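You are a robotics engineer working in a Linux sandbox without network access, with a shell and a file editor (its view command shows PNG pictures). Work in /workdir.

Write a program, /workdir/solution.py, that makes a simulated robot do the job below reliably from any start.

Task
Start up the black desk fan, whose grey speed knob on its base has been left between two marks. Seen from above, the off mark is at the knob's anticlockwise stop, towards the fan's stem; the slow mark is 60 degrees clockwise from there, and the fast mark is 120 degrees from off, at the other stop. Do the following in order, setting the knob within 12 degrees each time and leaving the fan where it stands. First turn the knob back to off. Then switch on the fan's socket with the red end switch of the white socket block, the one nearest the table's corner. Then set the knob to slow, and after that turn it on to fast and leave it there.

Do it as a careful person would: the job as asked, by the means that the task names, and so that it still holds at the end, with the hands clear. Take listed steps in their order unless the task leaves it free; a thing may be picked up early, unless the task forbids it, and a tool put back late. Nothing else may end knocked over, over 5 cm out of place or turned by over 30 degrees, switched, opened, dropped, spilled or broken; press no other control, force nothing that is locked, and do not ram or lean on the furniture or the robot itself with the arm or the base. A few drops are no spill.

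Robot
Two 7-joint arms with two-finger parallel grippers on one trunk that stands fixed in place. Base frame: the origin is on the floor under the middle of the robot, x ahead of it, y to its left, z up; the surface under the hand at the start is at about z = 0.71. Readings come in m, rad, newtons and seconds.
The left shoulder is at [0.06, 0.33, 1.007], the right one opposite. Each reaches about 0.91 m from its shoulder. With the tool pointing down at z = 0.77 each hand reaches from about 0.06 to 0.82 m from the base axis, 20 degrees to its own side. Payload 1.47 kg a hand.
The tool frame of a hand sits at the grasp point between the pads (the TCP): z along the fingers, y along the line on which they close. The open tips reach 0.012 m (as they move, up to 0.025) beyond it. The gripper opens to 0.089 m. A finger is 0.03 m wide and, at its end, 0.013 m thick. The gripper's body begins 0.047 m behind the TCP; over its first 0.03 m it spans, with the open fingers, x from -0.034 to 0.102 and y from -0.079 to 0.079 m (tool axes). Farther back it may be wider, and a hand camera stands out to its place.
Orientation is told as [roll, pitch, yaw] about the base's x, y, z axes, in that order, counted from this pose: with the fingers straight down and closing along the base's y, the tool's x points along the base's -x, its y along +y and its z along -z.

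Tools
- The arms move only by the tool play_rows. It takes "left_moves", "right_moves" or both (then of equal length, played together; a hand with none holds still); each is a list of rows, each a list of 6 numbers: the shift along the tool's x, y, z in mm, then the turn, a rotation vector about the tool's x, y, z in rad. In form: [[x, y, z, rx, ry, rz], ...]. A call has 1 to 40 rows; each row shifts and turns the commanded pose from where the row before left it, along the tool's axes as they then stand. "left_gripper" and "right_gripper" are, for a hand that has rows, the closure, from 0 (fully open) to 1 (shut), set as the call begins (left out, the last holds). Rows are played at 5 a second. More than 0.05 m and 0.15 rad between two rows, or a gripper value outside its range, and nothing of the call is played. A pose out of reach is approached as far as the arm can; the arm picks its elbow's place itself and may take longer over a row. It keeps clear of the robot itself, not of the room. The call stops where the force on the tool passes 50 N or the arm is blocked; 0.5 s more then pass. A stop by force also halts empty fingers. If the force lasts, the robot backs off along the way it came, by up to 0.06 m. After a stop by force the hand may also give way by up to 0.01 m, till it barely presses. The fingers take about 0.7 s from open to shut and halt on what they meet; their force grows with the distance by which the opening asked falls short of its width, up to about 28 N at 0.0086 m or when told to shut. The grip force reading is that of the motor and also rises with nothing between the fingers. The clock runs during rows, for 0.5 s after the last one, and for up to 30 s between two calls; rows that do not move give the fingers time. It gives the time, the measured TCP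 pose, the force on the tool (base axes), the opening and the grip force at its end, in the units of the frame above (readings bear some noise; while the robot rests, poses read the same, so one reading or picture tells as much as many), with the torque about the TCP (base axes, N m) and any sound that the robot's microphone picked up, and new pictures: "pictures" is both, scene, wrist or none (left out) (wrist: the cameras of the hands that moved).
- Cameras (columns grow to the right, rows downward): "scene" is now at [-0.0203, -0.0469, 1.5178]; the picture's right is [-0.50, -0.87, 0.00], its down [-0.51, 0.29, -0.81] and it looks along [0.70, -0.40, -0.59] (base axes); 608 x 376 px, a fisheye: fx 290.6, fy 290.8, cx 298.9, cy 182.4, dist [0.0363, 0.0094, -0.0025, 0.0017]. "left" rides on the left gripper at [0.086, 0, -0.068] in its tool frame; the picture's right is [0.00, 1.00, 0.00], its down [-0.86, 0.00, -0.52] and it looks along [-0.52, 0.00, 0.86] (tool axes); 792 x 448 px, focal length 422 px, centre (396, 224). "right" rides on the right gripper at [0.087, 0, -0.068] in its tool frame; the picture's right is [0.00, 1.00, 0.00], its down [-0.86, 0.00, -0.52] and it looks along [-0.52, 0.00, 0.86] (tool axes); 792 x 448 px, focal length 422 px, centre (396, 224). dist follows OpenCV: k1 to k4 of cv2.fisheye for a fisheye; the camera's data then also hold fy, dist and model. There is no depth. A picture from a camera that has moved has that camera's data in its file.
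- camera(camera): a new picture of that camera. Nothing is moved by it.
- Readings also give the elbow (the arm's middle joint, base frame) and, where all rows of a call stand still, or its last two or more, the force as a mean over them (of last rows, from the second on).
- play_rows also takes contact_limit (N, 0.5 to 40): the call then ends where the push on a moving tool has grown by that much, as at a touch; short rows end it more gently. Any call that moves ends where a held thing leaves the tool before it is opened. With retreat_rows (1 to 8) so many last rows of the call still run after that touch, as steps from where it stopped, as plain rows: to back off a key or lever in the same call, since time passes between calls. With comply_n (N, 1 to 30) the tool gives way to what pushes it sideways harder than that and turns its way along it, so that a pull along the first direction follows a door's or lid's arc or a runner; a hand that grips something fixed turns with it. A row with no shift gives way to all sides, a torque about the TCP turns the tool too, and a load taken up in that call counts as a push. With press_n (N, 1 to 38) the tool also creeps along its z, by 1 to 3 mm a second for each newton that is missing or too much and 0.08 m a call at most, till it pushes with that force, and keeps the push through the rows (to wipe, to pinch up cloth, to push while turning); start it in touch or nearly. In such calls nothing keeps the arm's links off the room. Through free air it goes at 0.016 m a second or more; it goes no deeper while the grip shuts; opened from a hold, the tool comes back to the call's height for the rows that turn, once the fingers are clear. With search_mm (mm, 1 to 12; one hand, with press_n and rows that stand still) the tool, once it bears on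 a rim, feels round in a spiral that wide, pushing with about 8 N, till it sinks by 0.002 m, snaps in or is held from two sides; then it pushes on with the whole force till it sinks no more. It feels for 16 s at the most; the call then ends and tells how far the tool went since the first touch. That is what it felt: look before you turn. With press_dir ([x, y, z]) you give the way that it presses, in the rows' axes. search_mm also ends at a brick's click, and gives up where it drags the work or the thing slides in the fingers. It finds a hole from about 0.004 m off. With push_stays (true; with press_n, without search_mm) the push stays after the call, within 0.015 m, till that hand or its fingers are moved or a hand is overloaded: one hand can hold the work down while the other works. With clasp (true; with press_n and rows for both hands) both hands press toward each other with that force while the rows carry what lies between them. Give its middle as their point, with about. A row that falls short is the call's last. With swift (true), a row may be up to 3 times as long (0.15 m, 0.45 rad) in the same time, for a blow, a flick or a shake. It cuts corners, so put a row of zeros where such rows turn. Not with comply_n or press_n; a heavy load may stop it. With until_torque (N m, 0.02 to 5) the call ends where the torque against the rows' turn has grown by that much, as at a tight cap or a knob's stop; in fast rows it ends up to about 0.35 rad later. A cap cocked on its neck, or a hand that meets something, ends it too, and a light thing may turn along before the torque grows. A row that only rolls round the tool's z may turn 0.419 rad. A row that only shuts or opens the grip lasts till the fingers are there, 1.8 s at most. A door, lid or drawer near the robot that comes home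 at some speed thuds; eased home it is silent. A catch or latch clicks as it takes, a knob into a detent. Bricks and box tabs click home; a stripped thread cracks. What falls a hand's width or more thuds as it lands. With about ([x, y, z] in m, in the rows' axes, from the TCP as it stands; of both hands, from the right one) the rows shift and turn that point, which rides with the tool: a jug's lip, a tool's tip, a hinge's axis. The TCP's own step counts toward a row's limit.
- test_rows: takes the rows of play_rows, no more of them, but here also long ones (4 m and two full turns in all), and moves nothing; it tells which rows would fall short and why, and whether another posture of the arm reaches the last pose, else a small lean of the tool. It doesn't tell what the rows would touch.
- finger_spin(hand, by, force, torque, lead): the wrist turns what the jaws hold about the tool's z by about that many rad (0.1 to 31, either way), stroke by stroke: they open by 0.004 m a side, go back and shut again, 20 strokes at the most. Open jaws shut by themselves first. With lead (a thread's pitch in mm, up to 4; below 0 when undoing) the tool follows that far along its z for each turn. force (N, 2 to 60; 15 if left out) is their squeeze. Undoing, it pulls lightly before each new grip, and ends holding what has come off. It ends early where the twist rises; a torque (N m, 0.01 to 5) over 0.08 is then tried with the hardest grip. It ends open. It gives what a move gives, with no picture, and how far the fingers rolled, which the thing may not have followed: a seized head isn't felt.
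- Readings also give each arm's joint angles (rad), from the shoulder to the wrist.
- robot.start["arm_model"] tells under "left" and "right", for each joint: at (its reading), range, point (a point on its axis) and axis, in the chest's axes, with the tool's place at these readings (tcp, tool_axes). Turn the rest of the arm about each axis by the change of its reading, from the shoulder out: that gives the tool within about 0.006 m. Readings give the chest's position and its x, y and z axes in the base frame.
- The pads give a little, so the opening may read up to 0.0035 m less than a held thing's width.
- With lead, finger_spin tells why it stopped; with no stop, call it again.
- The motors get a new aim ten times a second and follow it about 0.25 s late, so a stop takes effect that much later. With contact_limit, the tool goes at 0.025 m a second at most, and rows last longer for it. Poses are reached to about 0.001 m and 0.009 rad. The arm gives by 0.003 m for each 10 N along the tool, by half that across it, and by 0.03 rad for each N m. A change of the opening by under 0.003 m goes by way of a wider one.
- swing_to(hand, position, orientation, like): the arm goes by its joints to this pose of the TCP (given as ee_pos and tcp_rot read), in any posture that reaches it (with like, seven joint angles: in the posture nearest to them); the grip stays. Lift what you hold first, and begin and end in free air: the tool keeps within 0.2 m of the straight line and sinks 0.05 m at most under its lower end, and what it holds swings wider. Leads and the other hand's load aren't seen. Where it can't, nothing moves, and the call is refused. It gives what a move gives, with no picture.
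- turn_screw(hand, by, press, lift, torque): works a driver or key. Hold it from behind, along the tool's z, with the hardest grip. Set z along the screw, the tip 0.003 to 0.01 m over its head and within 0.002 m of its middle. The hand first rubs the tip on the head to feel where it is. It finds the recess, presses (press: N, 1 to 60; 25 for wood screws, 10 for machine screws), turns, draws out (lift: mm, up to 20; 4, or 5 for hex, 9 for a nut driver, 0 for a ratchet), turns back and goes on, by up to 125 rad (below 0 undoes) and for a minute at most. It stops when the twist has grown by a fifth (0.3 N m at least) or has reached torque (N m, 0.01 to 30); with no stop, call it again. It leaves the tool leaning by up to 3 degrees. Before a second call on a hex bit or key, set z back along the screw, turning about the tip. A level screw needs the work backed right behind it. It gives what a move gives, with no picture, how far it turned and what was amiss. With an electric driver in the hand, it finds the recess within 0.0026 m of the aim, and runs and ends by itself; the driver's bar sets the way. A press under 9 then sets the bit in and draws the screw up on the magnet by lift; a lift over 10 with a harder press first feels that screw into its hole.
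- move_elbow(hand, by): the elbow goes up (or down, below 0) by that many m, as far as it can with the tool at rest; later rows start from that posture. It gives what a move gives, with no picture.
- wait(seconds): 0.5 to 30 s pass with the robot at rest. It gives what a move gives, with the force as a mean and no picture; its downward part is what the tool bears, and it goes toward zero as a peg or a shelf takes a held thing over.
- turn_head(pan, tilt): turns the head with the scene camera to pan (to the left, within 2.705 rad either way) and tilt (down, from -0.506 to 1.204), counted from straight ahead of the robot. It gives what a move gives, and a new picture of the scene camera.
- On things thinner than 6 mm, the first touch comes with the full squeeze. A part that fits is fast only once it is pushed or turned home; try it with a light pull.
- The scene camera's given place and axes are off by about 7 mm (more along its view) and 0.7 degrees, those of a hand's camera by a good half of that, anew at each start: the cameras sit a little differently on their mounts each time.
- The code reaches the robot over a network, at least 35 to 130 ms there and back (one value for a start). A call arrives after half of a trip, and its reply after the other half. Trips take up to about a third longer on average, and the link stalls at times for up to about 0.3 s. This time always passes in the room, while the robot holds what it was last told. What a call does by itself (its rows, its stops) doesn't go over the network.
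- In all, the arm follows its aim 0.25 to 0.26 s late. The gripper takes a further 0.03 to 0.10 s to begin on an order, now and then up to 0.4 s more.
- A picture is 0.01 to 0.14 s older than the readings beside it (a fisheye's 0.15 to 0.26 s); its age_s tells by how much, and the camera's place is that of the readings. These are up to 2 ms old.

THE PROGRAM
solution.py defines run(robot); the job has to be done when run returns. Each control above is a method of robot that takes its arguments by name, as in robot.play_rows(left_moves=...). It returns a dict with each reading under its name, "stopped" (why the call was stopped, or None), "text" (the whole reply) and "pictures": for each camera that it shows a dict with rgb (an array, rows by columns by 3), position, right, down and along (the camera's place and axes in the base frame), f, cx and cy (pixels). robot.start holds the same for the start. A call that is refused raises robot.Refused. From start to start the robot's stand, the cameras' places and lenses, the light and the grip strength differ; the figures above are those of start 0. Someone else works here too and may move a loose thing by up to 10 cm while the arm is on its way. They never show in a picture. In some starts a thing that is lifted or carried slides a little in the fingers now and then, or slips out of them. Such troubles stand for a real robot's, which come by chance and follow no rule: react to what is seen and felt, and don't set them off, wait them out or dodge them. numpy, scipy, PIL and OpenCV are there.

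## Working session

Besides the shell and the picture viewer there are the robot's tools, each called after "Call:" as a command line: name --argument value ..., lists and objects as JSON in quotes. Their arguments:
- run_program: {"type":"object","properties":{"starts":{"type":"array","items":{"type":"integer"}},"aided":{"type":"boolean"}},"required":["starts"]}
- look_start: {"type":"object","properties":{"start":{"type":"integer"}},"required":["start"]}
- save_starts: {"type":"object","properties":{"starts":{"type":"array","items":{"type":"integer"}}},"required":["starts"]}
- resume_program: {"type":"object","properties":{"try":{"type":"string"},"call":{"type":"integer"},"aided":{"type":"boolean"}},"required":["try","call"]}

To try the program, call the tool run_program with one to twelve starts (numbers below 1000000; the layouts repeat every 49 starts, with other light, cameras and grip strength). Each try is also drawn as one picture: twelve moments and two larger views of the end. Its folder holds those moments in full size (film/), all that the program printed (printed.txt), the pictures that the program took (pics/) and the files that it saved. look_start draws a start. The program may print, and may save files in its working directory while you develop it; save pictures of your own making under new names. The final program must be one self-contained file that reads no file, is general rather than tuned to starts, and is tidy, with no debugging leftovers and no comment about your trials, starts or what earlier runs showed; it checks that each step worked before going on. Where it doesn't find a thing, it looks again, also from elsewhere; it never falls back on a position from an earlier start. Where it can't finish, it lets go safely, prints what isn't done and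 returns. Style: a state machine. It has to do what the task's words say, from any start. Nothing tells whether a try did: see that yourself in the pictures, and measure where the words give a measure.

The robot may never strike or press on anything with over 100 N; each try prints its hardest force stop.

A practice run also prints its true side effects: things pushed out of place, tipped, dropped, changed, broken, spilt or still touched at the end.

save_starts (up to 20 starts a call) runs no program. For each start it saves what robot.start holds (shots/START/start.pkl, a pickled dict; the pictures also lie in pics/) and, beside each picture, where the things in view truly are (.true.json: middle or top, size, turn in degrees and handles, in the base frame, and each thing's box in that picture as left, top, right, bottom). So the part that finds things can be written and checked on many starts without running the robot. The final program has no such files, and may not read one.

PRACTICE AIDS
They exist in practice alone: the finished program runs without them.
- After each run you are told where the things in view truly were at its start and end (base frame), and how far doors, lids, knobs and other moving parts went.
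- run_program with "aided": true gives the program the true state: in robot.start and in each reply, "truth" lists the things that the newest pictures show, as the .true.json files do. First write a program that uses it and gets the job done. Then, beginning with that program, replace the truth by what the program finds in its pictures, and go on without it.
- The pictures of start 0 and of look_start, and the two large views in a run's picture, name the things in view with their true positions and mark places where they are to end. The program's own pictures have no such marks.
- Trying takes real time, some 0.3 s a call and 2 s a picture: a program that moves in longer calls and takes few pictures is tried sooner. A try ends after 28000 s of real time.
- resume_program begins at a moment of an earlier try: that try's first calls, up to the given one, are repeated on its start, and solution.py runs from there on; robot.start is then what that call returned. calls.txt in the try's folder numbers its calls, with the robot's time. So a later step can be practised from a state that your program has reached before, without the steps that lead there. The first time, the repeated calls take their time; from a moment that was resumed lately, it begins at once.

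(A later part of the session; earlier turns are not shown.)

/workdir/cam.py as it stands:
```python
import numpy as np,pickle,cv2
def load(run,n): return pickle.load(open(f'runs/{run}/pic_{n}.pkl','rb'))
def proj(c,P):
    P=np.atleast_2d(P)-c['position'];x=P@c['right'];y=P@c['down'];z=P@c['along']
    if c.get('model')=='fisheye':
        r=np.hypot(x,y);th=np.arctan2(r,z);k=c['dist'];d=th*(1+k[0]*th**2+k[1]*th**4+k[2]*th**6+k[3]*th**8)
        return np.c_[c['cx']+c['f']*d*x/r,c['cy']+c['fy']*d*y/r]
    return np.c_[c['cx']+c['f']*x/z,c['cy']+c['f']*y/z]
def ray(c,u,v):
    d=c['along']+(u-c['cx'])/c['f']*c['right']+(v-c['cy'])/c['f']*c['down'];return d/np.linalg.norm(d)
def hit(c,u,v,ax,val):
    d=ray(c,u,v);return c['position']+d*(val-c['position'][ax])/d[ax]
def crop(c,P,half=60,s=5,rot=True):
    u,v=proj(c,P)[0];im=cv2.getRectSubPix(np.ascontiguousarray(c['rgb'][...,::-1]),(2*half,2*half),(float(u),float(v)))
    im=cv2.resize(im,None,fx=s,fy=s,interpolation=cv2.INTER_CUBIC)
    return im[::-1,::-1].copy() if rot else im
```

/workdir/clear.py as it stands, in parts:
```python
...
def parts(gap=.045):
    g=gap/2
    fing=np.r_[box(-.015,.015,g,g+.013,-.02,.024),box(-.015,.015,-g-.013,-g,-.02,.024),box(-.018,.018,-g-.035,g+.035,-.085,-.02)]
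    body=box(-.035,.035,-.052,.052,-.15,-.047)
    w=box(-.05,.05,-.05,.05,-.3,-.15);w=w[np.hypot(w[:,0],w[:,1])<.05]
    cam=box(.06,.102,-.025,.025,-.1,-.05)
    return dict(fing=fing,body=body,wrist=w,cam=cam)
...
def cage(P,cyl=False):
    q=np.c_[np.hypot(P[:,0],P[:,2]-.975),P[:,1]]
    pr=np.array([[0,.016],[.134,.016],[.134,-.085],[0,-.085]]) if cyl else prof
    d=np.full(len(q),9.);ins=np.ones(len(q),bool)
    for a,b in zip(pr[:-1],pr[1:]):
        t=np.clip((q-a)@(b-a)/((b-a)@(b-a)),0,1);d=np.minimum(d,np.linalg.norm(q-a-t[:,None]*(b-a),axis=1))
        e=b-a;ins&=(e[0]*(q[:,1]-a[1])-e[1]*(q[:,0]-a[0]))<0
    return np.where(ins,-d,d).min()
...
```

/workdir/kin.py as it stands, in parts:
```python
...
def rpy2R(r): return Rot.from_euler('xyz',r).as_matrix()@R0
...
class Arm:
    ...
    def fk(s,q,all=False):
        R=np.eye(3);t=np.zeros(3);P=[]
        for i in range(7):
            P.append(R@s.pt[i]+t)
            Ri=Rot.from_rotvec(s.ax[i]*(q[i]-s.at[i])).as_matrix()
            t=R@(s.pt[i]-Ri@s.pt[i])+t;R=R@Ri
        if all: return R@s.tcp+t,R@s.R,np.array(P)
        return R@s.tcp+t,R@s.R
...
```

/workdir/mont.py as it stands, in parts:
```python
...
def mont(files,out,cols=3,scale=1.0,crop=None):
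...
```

Call:
run_program --starts '[2,3,8,13,18,23,1,6,11,5]' --aided true

```text
start 2: the program ran to its end; ended at 6 s after 4 calls; force stops 0; side effects: none; picture: runs/008_start2/film.png
truly, at the start (base frame, m): desk fan speed dial middle [0.73, 0.006, 0.757], turned to 30.0 degrees (shut 0.0, open 120.0); fourth socket switch middle [0.295, 0.0, 0.75], turned to -10.0 degrees (shut -10.0, open 10.0); glue gun plug middle [0.365, -0.18, 0.758], turned 90.0 degrees; laptop adapter plug middle [0.365, -0.09, 0.758], turned 90.0 degrees; soldering iron plug middle [0.365, -0.27, 0.758], turned 90.0 degrees; desk fan vanes middle [0.73, -0.023, 0.975], turned to 0.3 degrees (shut 0.0, open 180.0); desk fan plug middle [0.365, 0.0, 0.758], turned 90.0 degrees; second socket switch middle [0.295, -0.18, 0.75], turned to -10.0 degrees (shut -10.0, open 10.0); desk fan cord middle [0.573, -0.08, 0.749]; third socket switch middle [0.295, -0.09, 0.75], turned to -10.0 degrees (shut -10.0, open 10.0); first socket switch middle [0.295, -0.27, 0.75], turned to -10.0 degrees (shut -10.0, open 10.0); desk fan middle [0.73, -0.065, 0.909], turned 180.0 degrees
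truly, at the end (base frame, m): desk fan speed dial middle [0.73, 0.006, 0.757], turned to 30.0 degrees (shut 0.0, open 120.0); fourth socket switch middle [0.295, 0.0, 0.75], turned to -10.0 degrees (shut -10.0, open 10.0); desk fan middle [0.73, -0.065, 0.909], turned 180.0 degrees; desk fan vanes middle [0.73, -0.023, 0.975], turned to 0.3 degrees (shut 0.0, open 180.0); desk fan cord middle [0.573, -0.08, 0.749]; glue gun plug middle [0.365, -0.18, 0.758], turned 90.0 degrees; laptop adapter plug middle [0.365, -0.09, 0.758], turned 90.0 degrees; desk fan plug middle [0.365, 0.0, 0.758], turned 90.0 degrees; soldering iron plug middle [0.365, -0.27, 0.758], turned 90.0 degrees; second socket switch middle [0.295, -0.18, 0.75], turned to -10.0 degrees (shut -10.0, open 10.0); third socket switch middle [0.295, -0.09, 0.75], turned to -10.0 degrees (shut -10.0, open 10.0); first socket switch middle [0.295, -0.27, 0.75], turned to -10.0 degrees (shut -10.0, open 10.0); pen pot middle [0.99, 0.0, 0.759], turned 90.0 degrees; parts bin middle [0.77, -0.24, 0.772], turned 90.0 degrees
truly, parts that move: desk fan speed dial turns from 0 (shut) to 120 (open) degrees: 30 at the start, 30 to 30 on the way, 30 at the end; fourth socket switch turns from -10 (shut) to 10 (open) degrees: -10 at the start, -10 to -10 on the way, -10 at the end; desk fan vanes turns from 0 (shut) to 180 (open) degrees: 0.3 at the start, 0.3 to 0.3 on the way, 0.3 at the end; second socket switch turns from -10 (shut) to 10 (open) degrees: -10 at the start, -10 to -10 on the way, -10 at the end; third socket switch turns from -10 (shut) to 10 (open) degrees: -10 at the start, -10 to -10 on the way, -10 at the end; first socket switch turns from -10 (shut) to 10 (open) degrees: -10 at the start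, -10 to -10 on the way, -10 at the end
[0. 0. 0.] 180.0 | [0. 0. 0.] 180.0 | [0. 0. 0.] 180.0 |

start 3: the program ran to its end; ended at 7 s after 4 calls; force stops 0; side effects: none; picture: runs/008_start3/film.png
truly, at the start (base frame, m): desk fan speed dial middle [0.83, 0.006, 0.757], turned to 30.0 degrees (shut 0.0, open 120.0); fourth socket switch middle [0.395, 0.0, 0.75], turned to -10.0 degrees (shut -10.0, open 10.0); glue gun plug middle [0.465, -0.18, 0.758], turned 90.0 degrees; soldering iron plug middle [0.465, -0.27, 0.758], turned 90.0 degrees; second socket switch middle [0.395, -0.18, 0.75], turned to -10.0 degrees (shut -10.0, open 10.0); laptop adapter plug middle [0.465, -0.09, 0.758], turned 90.0 degrees; first socket switch middle [0.395, -0.27, 0.75], turned to -10.0 degrees (shut -10.0, open 10.0); third socket switch middle [0.395, -0.09, 0.75], turned to -10.0 degrees (shut -10.0, open 10.0); desk fan plug middle [0.465, 0.0, 0.758], turned 90.0 degrees; desk fan cord middle [0.673, -0.08, 0.749]
truly, at the end (base frame, m): desk fan speed dial middle [0.83, 0.006, 0.757], turned to 30.0 degrees (shut 0.0, open 120.0); fourth socket switch middle [0.395, 0.0, 0.75], turned to -10.0 degrees (shut -10.0, open 10.0); desk fan middle [0.83, -0.065, 0.909], turned 180.0 degrees; desk fan vanes middle [0.83, -0.023, 0.975], turned to 0.3 degrees (shut 0.0, open 180.0); desk fan cord middle [0.673, -0.08, 0.749]; glue gun plug middle [0.465, -0.18, 0.758], turned 90.0 degrees; soldering iron plug middle [0.465, -0.27, 0.758], turned 90.0 degrees; second socket switch middle [0.395, -0.18, 0.75], turned to -10.0 degrees (shut -10.0, open 10.0); laptop adapter plug middle [0.465, -0.09, 0.758], turned 90.0 degrees; first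 socket switch middle [0.395, -0.27, 0.75], turned to -10.0 degrees (shut -10.0, open 10.0); third socket switch middle [0.395, -0.09, 0.75], turned to -10.0 degrees (shut -10.0, open 10.0); desk fan plug middle [0.465, 0.0, 0.758], turned 90.0 degrees; pen pot middle [1.09, 0.0, 0.759], turned 90.0 degrees; parts bin middle [0.87, -0.24, 0.772], turned 90.0 degrees
truly, parts that move: desk fan speed dial turns from 0 (shut) to 120 (open) degrees: 30 at the start, 30 to 30 on the way, 30 at the end; fourth socket switch turns from -10 (shut) to 10 (open) degrees: -10 at the start, -10 to -10 on the way, -10 at the end; second socket switch turns from -10 (shut) to 10 (open) degrees: -10 at the start, -10 to -10 on the way, -10 at the end; first socket switch turns from -10 (shut) to 10 (open) degrees: -10 at the start, -10 to -10 on the way, -10 at the end; third socket switch turns from -10 (shut) to 10 (open) degrees: -10 at the start, -10 to -10 on the way, -10 at the end; desk fan vanes turns from 0 (shut) to 180 (open) degrees: 0.3 at the start, 0.3 to 0.3 on the way, 0.3 at the end
[0. 0. 0.] 180.0 | [0. 0. 0.] 180.0 | [0. 0. 0.] 180.0 |

start 8: the program ran to its end; ended at 7 s after 4 calls; force stops 0; side effects: none; picture: runs/008_start8/film.png
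truly, at the start (base frame, m): desk fan speed dial middle [0.83, 0.005, 0.757], turned to 30.0 degrees (shut 0.0, open 120.0); fourth socket switch middle [0.395, 0.0, 0.75], turned to -10.0 degrees (shut -10.0, open 10.0); laptop adapter plug middle [0.465, -0.09, 0.758], turned 90.0 degrees; glue gun plug middle [0.465, -0.18, 0.758], turned 90.0 degrees; third socket switch middle [0.395, -0.09, 0.75], turned to -10.0 degrees (shut -10.0, open 10.0); second socket switch middle [0.395, -0.18, 0.75], turned to -10.0 degrees (shut -10.0, open 10.0); desk fan plug middle [0.465, 0.0, 0.758], turned 90.0 degrees; soldering iron plug middle [0.465, -0.27, 0.758], turned 90.0 degrees; first socket switch middle [0.395, -0.27, 0.75], turned to -10.0 degrees (shut -10.0, open 10.0)
truly, at the end (base frame, m): desk fan speed dial middle [0.83, 0.005, 0.757], turned to 30.0 degrees (shut 0.0, open 120.0); fourth socket switch middle [0.395, 0.0, 0.75], turned to -10.0 degrees (shut -10.0, open 10.0); desk fan middle [0.83, -0.065, 0.909], turned 180.0 degrees; desk fan vanes middle [0.83, -0.023, 0.975], turned to 0.3 degrees (shut 0.0, open 180.0); desk fan cord middle [0.673, -0.08, 0.749]; desk fan plug middle [0.465, 0.0, 0.758], turned 90.0 degrees; laptop adapter plug middle [0.465, -0.09, 0.758], turned 90.0 degrees; glue gun plug middle [0.465, -0.18, 0.758], turned 90.0 degrees; third socket switch middle [0.395, -0.09, 0.75], turned to -10.0 degrees (shut -10.0, open 10.0); second socket switch middle [0.395, -0.18, 0.75], turned to -10.0 degrees (shut -10.0, open 10.0); pen pot middle [1.09, 0.0, 0.759], turned 90.0 degrees; soldering iron plug middle [0.465, -0.27, 0.758], turned 90.0 degrees; first socket switch middle [0.395, -0.27, 0.75], turned to -10.0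 degrees (shut -10.0, open 10.0); parts bin middle [0.87, -0.24, 0.772], turned 90.0 degrees
truly, parts that move: desk fan speed dial turns from 0 (shut) to 120 (open) degrees: 30 at the start, 30 to 30 on the way, 30 at the end; fourth socket switch turns from -10 (shut) to 10 (open) degrees: -10 at the start, -10 to -10 on the way, -10 at the end; third socket switch turns from -10 (shut) to 10 (open) degrees: -10 at the start, -10 to -10 on the way, -10 at the end; second socket switch turns from -10 (shut) to 10 (open) degrees: -10 at the start, -10 to -10 on the way, -10 at the end; first socket switch turns from -10 (shut) to 10 (open) degrees: -10 at the start, -10 to -10 on the way, -10 at the end; desk fan vanes turns from 0 (shut) to 180 (open) degrees: 0.3 at the start, 0.3 to 0.3 on the way, 0.3 at the end
[0. 0. 0.] 180.0 | [0. 0. 0.] 180.0 | [0. 0. 0.] 180.0 |

start 13: the program ran to its end; ended at 7 s after 4 calls; force stops 0; side effects: none; picture: runs/008_start13/film.png
truly, at the start (base frame, m): desk fan speed dial middle [0.83, 0.006, 0.757], turned to 30.0 degrees (shut 0.0, open 120.0); fourth socket switch middle [0.395, 0.0, 0.75], turned to -10.0 degrees (shut -10.0, open 10.0); glue gun plug middle [0.465, -0.18, 0.758], turned 90.0 degrees; soldering iron plug middle [0.465, -0.27, 0.758], turned 90.0 degrees; second socket switch middle [0.395, -0.18, 0.75], turned to -10.0 degrees (shut -10.0, open 10.0); laptop adapter plug middle [0.465, -0.09, 0.758], turned 90.0 degrees; first socket switch middle [0.395, -0.27, 0.75], turned to -10.0 degrees (shut -10.0, open 10.0); desk fan plug middle [0.465, 0.0, 0.758], turned 90.0 degrees; third socket switch middle [0.395, -0.09, 0.75], turned to -10.0 degrees (shut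 -10.0, open 10.0); desk fan cord middle [0.673, -0.08, 0.749]; desk fan vanes middle [0.83, -0.023, 0.975], turned to 0.3 degrees (shut 0.0, open 180.0)
truly, at the end (base frame, m): desk fan speed dial middle [0.83, 0.006, 0.757], turned to 30.0 degrees (shut 0.0, open 120.0); fourth socket switch middle [0.395, 0.0, 0.75], turned to -10.0 degrees (shut -10.0, open 10.0); desk fan middle [0.83, -0.065, 0.909], turned 180.0 degrees; desk fan vanes middle [0.83, -0.023, 0.975], turned to 0.3 degrees (shut 0.0, open 180.0); desk fan cord middle [0.673, -0.08, 0.749]; glue gun plug middle [0.465, -0.18, 0.758], turned 90.0 degrees; soldering iron plug middle [0.465, -0.27, 0.758], turned 90.0 degrees; second socket switch middle [0.395, -0.18, 0.75], turned to -10.0 degrees (shut -10.0, open 10.0); laptop adapter plug middle [0.465, -0.09, 0.758], turned 90.0 degrees; desk fan plug middle [0.465, 0.0, 0.758], turned 90.0 degrees; first socket switch middle [0.395, -0.27, 0.75], turned to -10.0 degrees (shut -10.0, open 10.0); third socket switch middle [0.395, -0.09, 0.75], turned to -10.0 degrees (shut -10.0, open 10.0); pen pot middle [1.09, 0.0, 0.759], turned 90.0 degrees; parts bin middle [0.87, -0.24, 0.772], turned 90.0 degrees
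truly, parts that move: desk fan speed dial turns from 0 (shut) to 120 (open) degrees: 30 at the start, 30 to 30 on the way, 30 at the end; fourth socket switch turns from -10 (shut) to 10 (open) degrees: -10 at the start, -10 to -10 on the way, -10 at the end; second socket switch turns from -10 (shut) to 10 (open) degrees: -10 at the start, -10 to -10 on the way, -10 at the end; first socket switch turns from -10 (shut) to 10 (open) degrees: -10 at the start, -10 to -10 on the way, -10 at the end; third socket switch turns from -10 (shut) to 10 (open) degrees: -10 at the start, -10 to -10 on the way, -10 at the end; desk fan vanes turns from 0 (shut) to 180 (open) degrees: 0.3 at the start, 0.3 to 0.3 on the way, 0.3 at the end
[0. 0. 0.] 180.0 | [0. 0. 0.] 180.0 | [0. 0. 0.] 180.0 |

start 18: the program ran to its end; ended at 7 s after 4 calls; force stops 0; side effects: none; picture: runs/008_start18/film.png
truly, at the start (base frame, m): desk fan speed dial middle [0.83, 0.006, 0.757], turned to 30.0 degrees (shut 0.0, open 120.0); fourth socket switch middle [0.395, 0.0, 0.75], turned to -10.0 degrees (shut -10.0, open 10.0); glue gun plug middle [0.465, -0.18, 0.758], turned 90.0 degrees; laptop adapter plug middle [0.465, -0.09, 0.758], turned 90.0 degrees; second socket switch middle [0.395, -0.18, 0.75], turned to -10.0 degrees (shut -10.0, open 10.0); third socket switch middle [0.395, -0.09, 0.75], turned to -10.0 degrees (shut -10.0, open 10.0); soldering iron plug middle [0.465, -0.27, 0.758], turned 90.0 degrees; desk fan plug middle [0.465, 0.0, 0.758], turned 90.0 degrees; first socket switch middle [0.395, -0.27, 0.75], turned to -10.0 degrees (shut -10.0, open 10.0); desk fan cord middle [0.673, -0.08, 0.749]; desk fan vanes middle [0.83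, -0.023, 0.975], turned to 0.3 degrees (shut 0.0, open 180.0); desk fan middle [0.83, -0.065, 0.909], turned 180.0 degrees
truly, at the end (base frame, m): desk fan speed dial middle [0.83, 0.006, 0.757], turned to 30.0 degrees (shut 0.0, open 120.0); fourth socket switch middle [0.395, 0.0, 0.75], turned to -10.0 degrees (shut -10.0, open 10.0); desk fan middle [0.83, -0.065, 0.909], turned 180.0 degrees; desk fan vanes middle [0.83, -0.023, 0.975], turned to 0.3 degrees (shut 0.0, open 180.0); desk fan cord middle [0.673, -0.08, 0.749]; glue gun plug middle [0.465, -0.18, 0.758], turned 90.0 degrees; laptop adapter plug middle [0.465, -0.09, 0.758], turned 90.0 degrees; second socket switch middle [0.395, -0.18, 0.75], turned to -10.0 degrees (shut -10.0, open 10.0); third socket switch middle [0.395, -0.09, 0.75], turned to -10.0 degrees (shut -10.0, open 10.0); soldering iron plug middle [0.465, -0.27, 0.758], turned 90.0 degrees; desk fan plug middle [0.465, 0.0, 0.758], turned 90.0 degrees; first socket switch middle [0.395, -0.27, 0.75], turned to -10.0 degrees (shut -10.0, open 10.0); pen pot middle [1.09, 0.0, 0.759], turned 90.0 degrees; parts bin middle [0.87, -0.24, 0.772], turned 90.0 degrees
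truly, parts that move: desk fan speed dial turns from 0 (shut) to 120 (open) degrees: 30 at the start, 30 to 30 on the way, 30 at the end; fourth socket switch turns from -10 (shut) to 10 (open) degrees: -10 at the start, -10 to -10 on the way, -10 at the end; second socket switch turns from -10 (shut) to 10 (open) degrees: -10 at the start, -10 to -10 on the way, -10 at the end; third socket switch turns from -10 (shut) to 10 (open) degrees: -10 at the start, -10 to -10 on the way, -10 at the end; first socket switch turns from -10 (shut) to 10 (open) degrees: -10 at the start, -10 to -10 on the way, -10 at the end; desk fan vanes turns from 0 (shut) to 180 (open) degrees: 0.3 at the start, 0.3 to 0.3 on the way, 0.3 at the end
[0. 0. 0.] 180.0 | [0. 0. 0.] 180.0 | [0. 0. 0.] 180.0 |

start 23: the program ran to its end; ended at 7 s after 4 calls; force stops 0; side effects: none; picture: runs/008_start23/film.png
truly, at the start (base frame, m): desk fan speed dial middle [0.83, 0.006, 0.757], turned to 30.0 degrees (shut 0.0, open 120.0); fourth socket switch middle [0.395, 0.0, 0.75], turned to -10.0 degrees (shut -10.0, open 10.0); laptop adapter plug middle [0.465, -0.09, 0.758], turned 90.0 degrees; glue gun plug middle [0.465, -0.18, 0.758], turned 90.0 degrees; third socket switch middle [0.395, -0.09, 0.75], turned to -10.0 degrees (shut -10.0, open 10.0); second socket switch middle [0.395, -0.18, 0.75], turned to -10.0 degrees (shut -10.0, open 10.0); desk fan plug middle [0.465, 0.0, 0.758], turned 90.0 degrees; soldering iron plug middle [0.465, -0.27, 0.758], turned 90.0 degrees; first socket switch middle [0.395, -0.27, 0.75], turned to -10.0 degrees (shut -10.0, open 10.0)
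truly, at the end (base frame, m): desk fan speed dial middle [0.83, 0.006, 0.757], turned to 30.0 degrees (shut 0.0, open 120.0); fourth socket switch middle [0.395, 0.0, 0.75], turned to -10.0 degrees (shut -10.0, open 10.0); desk fan middle [0.83, -0.065, 0.909], turned 180.0 degrees; desk fan vanes middle [0.83, -0.023, 0.975], turned to 0.3 degrees (shut 0.0, open 180.0); desk fan cord middle [0.673, -0.08, 0.749]; desk fan plug middle [0.465, 0.0, 0.758], turned 90.0 degrees; laptop adapter plug middle [0.465, -0.09, 0.758], turned 90.0 degrees; glue gun plug middle [0.465, -0.18, 0.758], turned 90.0 degrees; third socket switch middle [0.395, -0.09, 0.75], turned to -10.0 degrees (shut -10.0, open 10.0); second socket switch middle [0.395, -0.18, 0.75], turned to -10.0 degrees (shut -10.0, open 10.0); pen pot middle [1.09, 0.0, 0.759], turned 90.0 degrees; soldering iron plug middle [0.465, -0.27, 0.758], turned 90.0 degrees; first socket switch middle [0.395, -0.27, 0.75], turned to -10.0 degrees (shut -10.0, open 10.0); parts bin middle [0.87, -0.24, 0.772], turned 90.0 degrees
truly, parts that move: desk fan speed dial turns from 0 (shut) to 120 (open) degrees: 30 at the start, 30 to 30 on the way, 30 at the end; fourth socket switch turns from -10 (shut) to 10 (open) degrees: -10 at the start, -10 to -10 on the way, -10 at the end; third socket switch turns from -10 (shut) to 10 (open) degrees: -10 at the start, -10 to -10 on the way, -10 at the end; second socket switch turns from -10 (shut) to 10 (open) degrees: -10 at the start, -10 to -10 on the way, -10 at the end; first socket switch turns from -10 (shut) to 10 (open) degrees: -10 at the start, -10 to -10 on the way, -10 at the end; desk fan vanes turns from 0 (shut) to 180 (open) degrees: 0.3 at the start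, 0.3 to 0.3 on the way, 0.3 at the end
[0. 0. 0.] 180.0 | [0. 0. 0.] 180.0 | [0. 0. 0.] 180.0 |

start 1: the program ran to its end; ended at 5 s after 4 calls; force stops 0; side effects: none; picture: runs/008_start1/film.png
truly, at the start (base frame, m): desk fan speed dial middle [0.78, -0.044, 0.757], turned to 30.0 degrees (shut 0.0, open 120.0); fourth socket switch middle [0.345, -0.05, 0.75], turned to -10.0 degrees (shut -10.0, open 10.0); laptop adapter plug middle [0.415, -0.14, 0.758], turned 90.0 degrees; glue gun plug middle [0.415, -0.23, 0.758], turned 90.0 degrees; desk fan plug middle [0.415, -0.05, 0.758], turned 90.0 degrees; third socket switch middle [0.345, -0.14, 0.75], turned to -10.0 degrees (shut -10.0, open 10.0); second socket switch middle [0.345, -0.23, 0.75], turned to -10.0 degrees (shut -10.0, open 10.0); soldering iron plug middle [0.415, -0.32, 0.758], turned 90.0 degrees; first socket switch middle [0.345, -0.32, 0.75], turned to -10.0 degrees (shut -10.0, open 10.0); desk fan cord middle [0.623, -0.13, 0.749]; desk fan vanes middle [0.78, -0.073, 0.975], turned to 0.3 degrees (shut 0.0, open 180.0); desk fan middle [0.78, -0.115, 0.909], turned 180.0 degrees
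truly, at the end (base frame, m): desk fan speed dial middle [0.78, -0.044, 0.757], turned to 30.0 degrees (shut 0.0, open 120.0); fourth socket switch middle [0.345, -0.05, 0.75], turned to -10.0 degrees (shut -10.0, open 10.0); desk fan middle [0.78, -0.115, 0.909], turned 180.0 degrees; desk fan vanes middle [0.78, -0.073, 0.975], turned to 0.3 degrees (shut 0.0, open 180.0); desk fan cord middle [0.623, -0.13, 0.749]; laptop adapter plug middle [0.415, -0.14, 0.758], turned 90.0 degrees; glue gun plug middle [0.415, -0.23, 0.758], turned 90.0 degrees; desk fan plug middle [0.415, -0.05, 0.758], turned 90.0 degrees; third socket switch middle [0.345, -0.14, 0.75], turned to -10.0 degrees (shut -10.0, open 10.0); second socket switch middle [0.345, -0.23, 0.75], turned to -10.0 degrees (shut -10.0, open 10.0); soldering iron plug middle [0.415, -0.32, 0.758], turned 90.0 degrees; first socket switch middle [0.345, -0.32, 0.75], turned to -10.0 degrees (shut -10.0, open 10.0); pen pot middle [1.04, -0.05, 0.759], turned 90.0 degrees; parts bin middle [0.82, -0.29, 0.772], turned 90.0 degrees
truly, parts that move: desk fan speed dial turns from 0 (shut) to 120 (open) degrees: 30 at the start, 30 to 30 on the way, 30 at the end; fourth socket switch turns from -10 (shut) to 10 (open) degrees: -10 at the start, -10 to -10 on the way, -10 at the end; third socket switch turns from -10 (shut) to 10 (open) degrees: -10 at the start, -10 to -10 on the way, -10 at the end; second socket switch turns from -10 (shut) to 10 (open) degrees: -10 at the start, -10 to -10 on the way, -10 at the end; first socket switch turns from -10 (shut) to 10 (open) degrees: -10 at the start, -10 to -10 on the way, -10 at the end; desk fan vanes turns from 0 (shut) to 180 (open) degrees: 0.3 at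 the start, 0.3 to 0.3 on the way, 0.3 at the end
[0. 0. 0.] 180.0 | [0. 0. 0.] 180.0 | [0. 0. 0.] 180.0 |

start 6: the program ran to its end; ended at 8 s after 4 calls; force stops 0; side effects: none; picture: runs/008_start6/film.png
truly, at the start (base frame, m): desk fan speed dial middle [0.78, -0.044, 0.757], turned to 30.0 degrees (shut 0.0, open 120.0); fourth socket switch middle [0.345, -0.05, 0.75], turned to -10.0 degrees (shut -10.0, open 10.0); glue gun plug middle [0.415, -0.23, 0.758], turned 90.0 degrees; laptop adapter plug middle [0.415, -0.14, 0.758], turned 90.0 degrees; second socket switch middle [0.345, -0.23, 0.75], turned to -10.0 degrees (shut -10.0, open 10.0); soldering iron plug middle [0.415, -0.32, 0.758], turned 90.0 degrees; third socket switch middle [0.345, -0.14, 0.75], turned to -10.0 degrees (shut -10.0, open 10.0); desk fan plug middle [0.415, -0.05, 0.758], turned 90.0 degrees; first socket switch middle [0.345, -0.32, 0.75], turned to -10.0 degrees (shut -10.0, open 10.0); desk fan cord middle [0.623, -0.13, 0.749]; desk fan vanes middle [0.78, -0.073, 0.975], turned to 0.3 degrees (shut 0.0, open 180.0); desk fan middle [0.78, -0.115, 0.909], turned 180.0 degrees
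truly, at the end (base frame, m): desk fan speed dial middle [0.78, -0.044, 0.757], turned to 30.0 degrees (shut 0.0, open 120.0); fourth socket switch middle [0.345, -0.05, 0.75], turned to -10.0 degrees (shut -10.0, open 10.0); desk fan middle [0.78, -0.115, 0.909], turned 180.0 degrees; desk fan vanes middle [0.78, -0.073, 0.975], turned to 0.3 degrees (shut 0.0, open 180.0); desk fan cord middle [0.623, -0.13, 0.749]; glue gun plug middle [0.415, -0.23, 0.758], turned 90.0 degrees; laptop adapter plug middle [0.415, -0.14, 0.758], turned 90.0 degrees; second socket switch middle [0.345, -0.23, 0.75], turned to -10.0 degrees (shut -10.0, open 10.0); soldering iron plug middle [0.415, -0.32, 0.758], turned 90.0 degrees; third socket switch middle [0.345, -0.14, 0.75], turned to -10.0 degrees (shut -10.0, open 10.0); desk fan plug middle [0.415, -0.05, 0.758], turned 90.0 degrees; first socket switch middle [0.345, -0.32, 0.75], turned to -10.0 degrees (shut -10.0, open 10.0); pen pot middle [1.04, -0.05, 0.759], turned 90.0 degrees; parts bin middle [0.82, -0.29, 0.772], turned 90.0 degrees
truly, parts that move: desk fan speed dial turns from 0 (shut) to 120 (open) degrees: 30 at the start, 30 to 30 on the way, 30 at the end; fourth socket switch turns from -10 (shut) to 10 (open) degrees: -10 at the start, -10 to -10 on the way, -10 at the end; second socket switch turns from -10 (shut) to 10 (open) degrees: -10 at the start, -10 to -10 on the way, -10 at the end; third socket switch turns from -10 (shut) to 10 (open) degrees: -10 at the start, -10 to -10 on the way, -10 at the end; first socket switch turns from -10 (shut) to 10 (open) degrees: -10 at the start, -10 to -10 on the way, -10 at the end; desk fan vanes turns from 0 (shut) to 180 (open) degrees: 0.3 at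 the start, 0.3 to 0.3 on the way, 0.3 at the end
[0. 0. 0.] 180.0 | [0. 0. 0.] 180.0 | [0. 0. 0.] 180.0 |

start 11: the program ran to its end; ended at 6 s after 4 calls; force stops 0; side effects: none; picture: runs/008_start11/film.png
truly, at the start (base frame, m): desk fan speed dial middle [0.78, -0.044, 0.757], turned to 30.0 degrees (shut 0.0, open 120.0); fourth socket switch middle [0.345, -0.05, 0.75], turned to -10.0 degrees (shut -10.0, open 10.0); glue gun plug middle [0.415, -0.23, 0.758], turned 90.0 degrees; desk fan plug middle [0.415, -0.05, 0.758], turned 90.0 degrees; soldering iron plug middle [0.415, -0.32, 0.758], turned 90.0 degrees; laptop adapter plug middle [0.415, -0.14, 0.758], turned 90.0 degrees; second socket switch middle [0.345, -0.23, 0.75], turned to -10.0 degrees (shut -10.0, open 10.0); first socket switch middle [0.345, -0.32, 0.75], turned to -10.0 degrees (shut -10.0, open 10.0); third socket switch middle [0.345, -0.14, 0.75], turned to -10.0 degrees (shut -10.0, open 10.0); desk fan vanes middle [0.78, -0.073, 0.975], turned to 0.3 degrees (shut 0.0, open 180.0); desk fan cord middle [0.623, -0.13, 0.749]
truly, at the end (base frame, m): desk fan speed dial middle [0.78, -0.044, 0.757], turned to 30.0 degrees (shut 0.0, open 120.0); fourth socket switch middle [0.345, -0.05, 0.75], turned to -10.0 degrees (shut -10.0, open 10.0); desk fan middle [0.78, -0.115, 0.909], turned 180.0 degrees; desk fan vanes middle [0.78, -0.073, 0.975], turned to 0.3 degrees (shut 0.0, open 180.0); desk fan cord middle [0.623, -0.13, 0.749]; desk fan plug middle [0.415, -0.05, 0.758], turned 90.0 degrees; glue gun plug middle [0.415, -0.23, 0.758], turned 90.0 degrees; soldering iron plug middle [0.415, -0.32, 0.758], turned 90.0 degrees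; laptop adapter plug middle [0.415, -0.14, 0.758], turned 90.0 degrees; second socket switch middle [0.345, -0.23, 0.75], turned to -10.0 degrees (shut -10.0, open 10.0); first socket switch middle [0.345, -0.32, 0.75], turned to -10.0 degrees (shut -10.0, open 10.0); third socket switch middle [0.345, -0.14, 0.75], turned to -10.0 degrees (shut -10.0, open 10.0); pen pot middle [1.04, -0.05, 0.759], turned 90.0 degrees; parts bin middle [0.82, -0.29, 0.772], turned 90.0 degrees
truly, parts that move: desk fan speed dial turns from 0 (shut) to 120 (open) degrees: 30 at the start, 30 to 30 on the way, 30 at the end; fourth socket switch turns from -10 (shut) to 10 (open) degrees: -10 at the start, -10 to -10 on the way, -10 at the end; second socket switch turns from -10 (shut) to 10 (open) degrees: -10 at the start, -10 to -10 on the way, -10 at the end; first socket switch turns from -10 (shut) to 10 (open) degrees: -10 at the start, -10 to -10 on the way, -10 at the end; third socket switch turns from -10 (shut) to 10 (open) degrees: -10 at the start, -10 to -10 on the way, -10 at the end; desk fan vanes turns from 0 (shut) to 180 (open) degrees: 0.3 at the start, 0.3 to 0.3 on the way, 0.3 at the end
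[0. 0. 0.] 180.0 | [0. 0. 0.] 180.0 | [0. 0. 0.] 180.0 |

start 5: the program ran to its end; ended at 8 s after 4 calls; force stops 0; side effects: none; picture: runs/008_start5/film.png
truly, at the start (base frame, m): desk fan speed dial middle [0.78, 0.056, 0.757], turned to 30.0 degrees (shut 0.0, open 120.0); fourth socket switch middle [0.345, 0.05, 0.75], turned to -10.0 degrees (shut -10.0, open 10.0); glue gun plug middle [0.415, -0.13, 0.758], turned 90.0 degrees; soldering iron plug middle [0.415, -0.22, 0.758], turned 90.0 degrees; laptop adapter plug middle [0.415, -0.04, 0.758], turned 90.0 degrees; second socket switch middle [0.345, -0.13, 0.75], turned to -10.0 degrees (shut -10.0, open 10.0); first socket switch middle [0.345, -0.22, 0.75], turned to -10.0 degrees (shut -10.0, open 10.0); third socket switch middle [0.345, -0.04, 0.75], turned to -10.0 degrees (shut -10.0, open 10.0); desk fan plug middle [0.415, 0.05, 0.758], turned 90.0 degrees; desk fan cord middle [0.623, -0.03, 0.749]; desk fan vanes middle [0.78, 0.027, 0.975], turned to 0.3 degrees (shut 0.0, open 180.0); desk fan middle [0.78, -0.015, 0.909], turned 180.0 degrees
truly, at the end (base frame, m): desk fan speed dial middle [0.78, 0.056, 0.757], turned to 30.0 degrees (shut 0.0, open 120.0); fourth socket switch middle [0.345, 0.05, 0.75], turned to -10.0 degrees (shut -10.0, open 10.0); desk fan middle [0.78, -0.015, 0.909], turned 180.0 degrees; desk fan vanes middle [0.78, 0.027, 0.975], turned to 0.3 degrees (shut 0.0, open 180.0); desk fan cord middle [0.623, -0.03, 0.749]; glue gun plug middle [0.415, -0.13, 0.758], turned 90.0 degrees; soldering iron plug middle [0.415, -0.22, 0.758], turned 90.0 degrees; laptop adapter plug middle [0.415, -0.04, 0.758], turned 90.0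 degrees; second socket switch middle [0.345, -0.13, 0.75], turned to -10.0 degrees (shut -10.0, open 10.0); first socket switch middle [0.345, -0.22, 0.75], turned to -10.0 degrees (shut -10.0, open 10.0); third socket switch middle [0.345, -0.04, 0.75], turned to -10.0 degrees (shut -10.0, open 10.0); desk fan plug middle [0.415, 0.05, 0.758], turned 90.0 degrees; pen pot middle [1.04, 0.05, 0.759], turned 90.0 degrees; parts bin middle [0.82, -0.19, 0.772], turned 90.0 degrees
truly, parts that move: desk fan speed dial turns from 0 (shut) to 120 (open) degrees: 30 at the start, 30 to 30 on the way, 30 at the end; fourth socket switch turns from -10 (shut) to 10 (open) degrees: -10 at the start, -10 to -10 on the way, -10 at the end; second socket switch turns from -10 (shut) to 10 (open) degrees: -10 at the start, -10 to -10 on the way, -10 at the end; first socket switch turns from -10 (shut) to 10 (open) degrees: -10 at the start, -10 to -10 on the way, -10 at the end; third socket switch turns from -10 (shut) to 10 (open) degrees: -10 at the start, -10 to -10 on the way, -10 at the end; desk fan vanes turns from 0 (shut) to 180 (open) degrees: 0.3 at the start, 0.3 to 0.3 on the way, 0.3 at the end
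[0. 0. 0.] 180.0 | [0. 0. 0.] 180.0 | [0. 0. 0.] 180.0 |
```

```bash
cd /workdir; cat > chk.py <<'E'
from clear import *
np.set_printoptions(precision=3,suppress=True,linewidth=200)
st=pickle.load(open('shots/2/start.pkl','rb'))
A=Arm(st,'left');q1=np.array([-0.34,0.49,0.74,2.01,1.6,0.19,0.94]);P=parts(.089)
for t in np.linspace(0,1,11):
    p,R=A.fk(A.at+(q1-A.at)*t)
    G=np.concatenate([v@R.T+p for v in P.values()])-[.73,.006,0]
    print(round(t,1),p,R[:,2],round(cage(G),3))
E
python3 chk.py; ls runs/007_start2/film
```

```text
0.0 [0.418 0.198 1.071] [-0.  0. -1.] 0.227
0.1 [0.436 0.15  1.056] [ 0.    -0.129 -0.992] 0.171
0.2 [0.456 0.108 1.04 ] [ 0.005 -0.26  -0.966] 0.126
0.3 [0.48  0.074 1.025] [ 0.02  -0.386 -0.922] 0.087
0.4 [0.508 0.049 1.009] [ 0.054 -0.5   -0.865] 0.055
0.5 [0.538 0.035 0.993] [ 0.108 -0.593 -0.798] 0.036
0.6 [0.568 0.032 0.975] [ 0.181 -0.659 -0.73 ] 0.024
0.7 [0.597 0.041 0.954] [ 0.269 -0.692 -0.67 ] -0.019
0.8 [0.621 0.058 0.93 ] [ 0.361 -0.69  -0.627] -0.003
0.9 [0.637 0.082 0.904] [ 0.444 -0.659 -0.607] 0.045
1.0 [0.643 0.109 0.875] [ 0.505 -0.607 -0.614] 0.058
00_0s.png
01_6s.png
02_12s.png
03_12s.png
04_19s.png
05_24s.png
06_29s.png
07_35s.png
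08_40s.png
09_40s.png
10_46s.png
11_49s.png
```

```bash
cd /workdir; cat > fing.py <<'E'
from cam import *;from mont import mont
import json
S=[pickle.load(open(f'shots/{i}/start.pkl','rb')) for i in range(49)]
from kin import rpy2R
for i in range(8):
    for side in ('left','right'):
        c=S[i]['pictures'][side];R=rpy2R(S[i][side+'_tcp_rot']);p=np.array(S[i][side+'_ee_pos'])
        print(i,side,c['f'],c['cx'],c['cy'],np.round(R.T@(c['position']-p),4),np.round(R.T@c['along'],4),np.round(R.T@c['right'],4),S[i][side+'_finger_gap'],c.get('dist'))
ims=[S[i]['pictures']['left']['rgb'][270:,520:760,::-1] for i in range(12)]
mont(ims,'v/a.png',4,2)
ims=[crop(S[i]['pictures']['right'],np.array([.395,-.09,.75]),50,5,False) for i in (3,8,13,23,27,31)]
mont(ims,'v/b.png',3)
E
python3 fing.py
```

```text
0 left 422.5 396.0 224.0 [ 0.0864 -0.0003 -0.0678] [-0.5159  0.0017  0.8566] [ 1.8e-03  1.0e+00 -9.0e-04] 0.0889 None
0 right 422.5 396.0 224.0 [ 0.0866  0.0004 -0.0677] [-0.5163  0.0014  0.8564] [ 1.4e-03  1.0e+00 -8.0e-04] 0.0888 None
1 left 422.5 396.0 224.0 [ 0.0864 -0.0006 -0.0679] [-0.519   0.002   0.8549] [ 8.0e-04  1.0e+00 -1.8e-03] 0.0887 None
1 right 422.5 396.0 224.0 [ 0.0868  0.0005 -0.0676] [-0.5184  0.0009  0.8552] [-0.      1.     -0.0011] 0.0889 None
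2 left 422.5 396.0 224.0 [ 0.087  -0.0001 -0.0679] [-5.176e-01 -2.000e-04  8.556e-01] [2.e-04 1.e+00 5.e-04] 0.0886 None
2 right 422.5 396.0 224.0 [ 0.0865 -0.0002 -0.0676] [-5.175e-01 -7.000e-04  8.556e-01] [-8.e-04  1.e+00  2.e-04] 0.0886 None
3 left 422.5 396.0 224.0 [ 0.0865 -0.0005 -0.0681] [-5.159e-01  7.000e-04  8.567e-01] [2.e-03 1.e+00 4.e-04] 0.0888 None
3 right 422.5 396.0 224.0 [ 0.0864  0.0006 -0.0675] [-5.164e-01  4.000e-04  8.563e-01] [2.1e-03 1.0e+00 7.0e-04] 0.0888 None
4 left 422.5 396.0 224.0 [ 0.0862 -0.0001 -0.0678] [-0.516   0.0025  0.8565] [ 0.001   1.     -0.0023] 0.0889 None
4 right 422.5 396.0 224.0 [ 0.0868  0.0003 -0.0676] [-0.5162  0.0021  0.8565] [ 4.0e-04  1.0e+00 -2.2e-03] 0.0888 None
5 left 422.5 396.0 224.0 [ 0.0862 -0.0002 -0.0676] [-0.5162  0.001   0.8564] [ 6.e-04  1.e+00 -9.e-04] 0.0886 None
5 right 422.5 396.0 224.0 [ 0.0871  0.0002 -0.0677] [-5.163e-01  7.000e-04  8.564e-01] [ 3.e-04  1.e+00 -5.e-04] 0.089 None
6 left 422.5 396.0 224.0 [ 0.0862 -0.0002 -0.0679] [-0.5164  0.0016  0.8563] [ 2.3e-03  1.0e+00 -5.0e-04] 0.0888 None
6 right 422.5 396.0 224.0 [ 0.0868  0.0001 -0.0679] [-5.159e-01  8.000e-04  8.566e-01] [ 1.2e-03  1.0e+00 -2.0e-04] 0.0889 None
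7 left 422.5 396.0 224.0 [ 0.0865 -0.0004 -0.068 ] [-5.161e-01 -4.000e-04  8.565e-01] [-0.0024  1.     -0.001 ] 0.0888 None
7 right 422.5 396.0 224.0 [ 0.0868  0.0007 -0.0678] [-5.156e-01 -7.000e-04  8.569e-01] [-0.0032  1.     -0.0011] 0.0888 None
```

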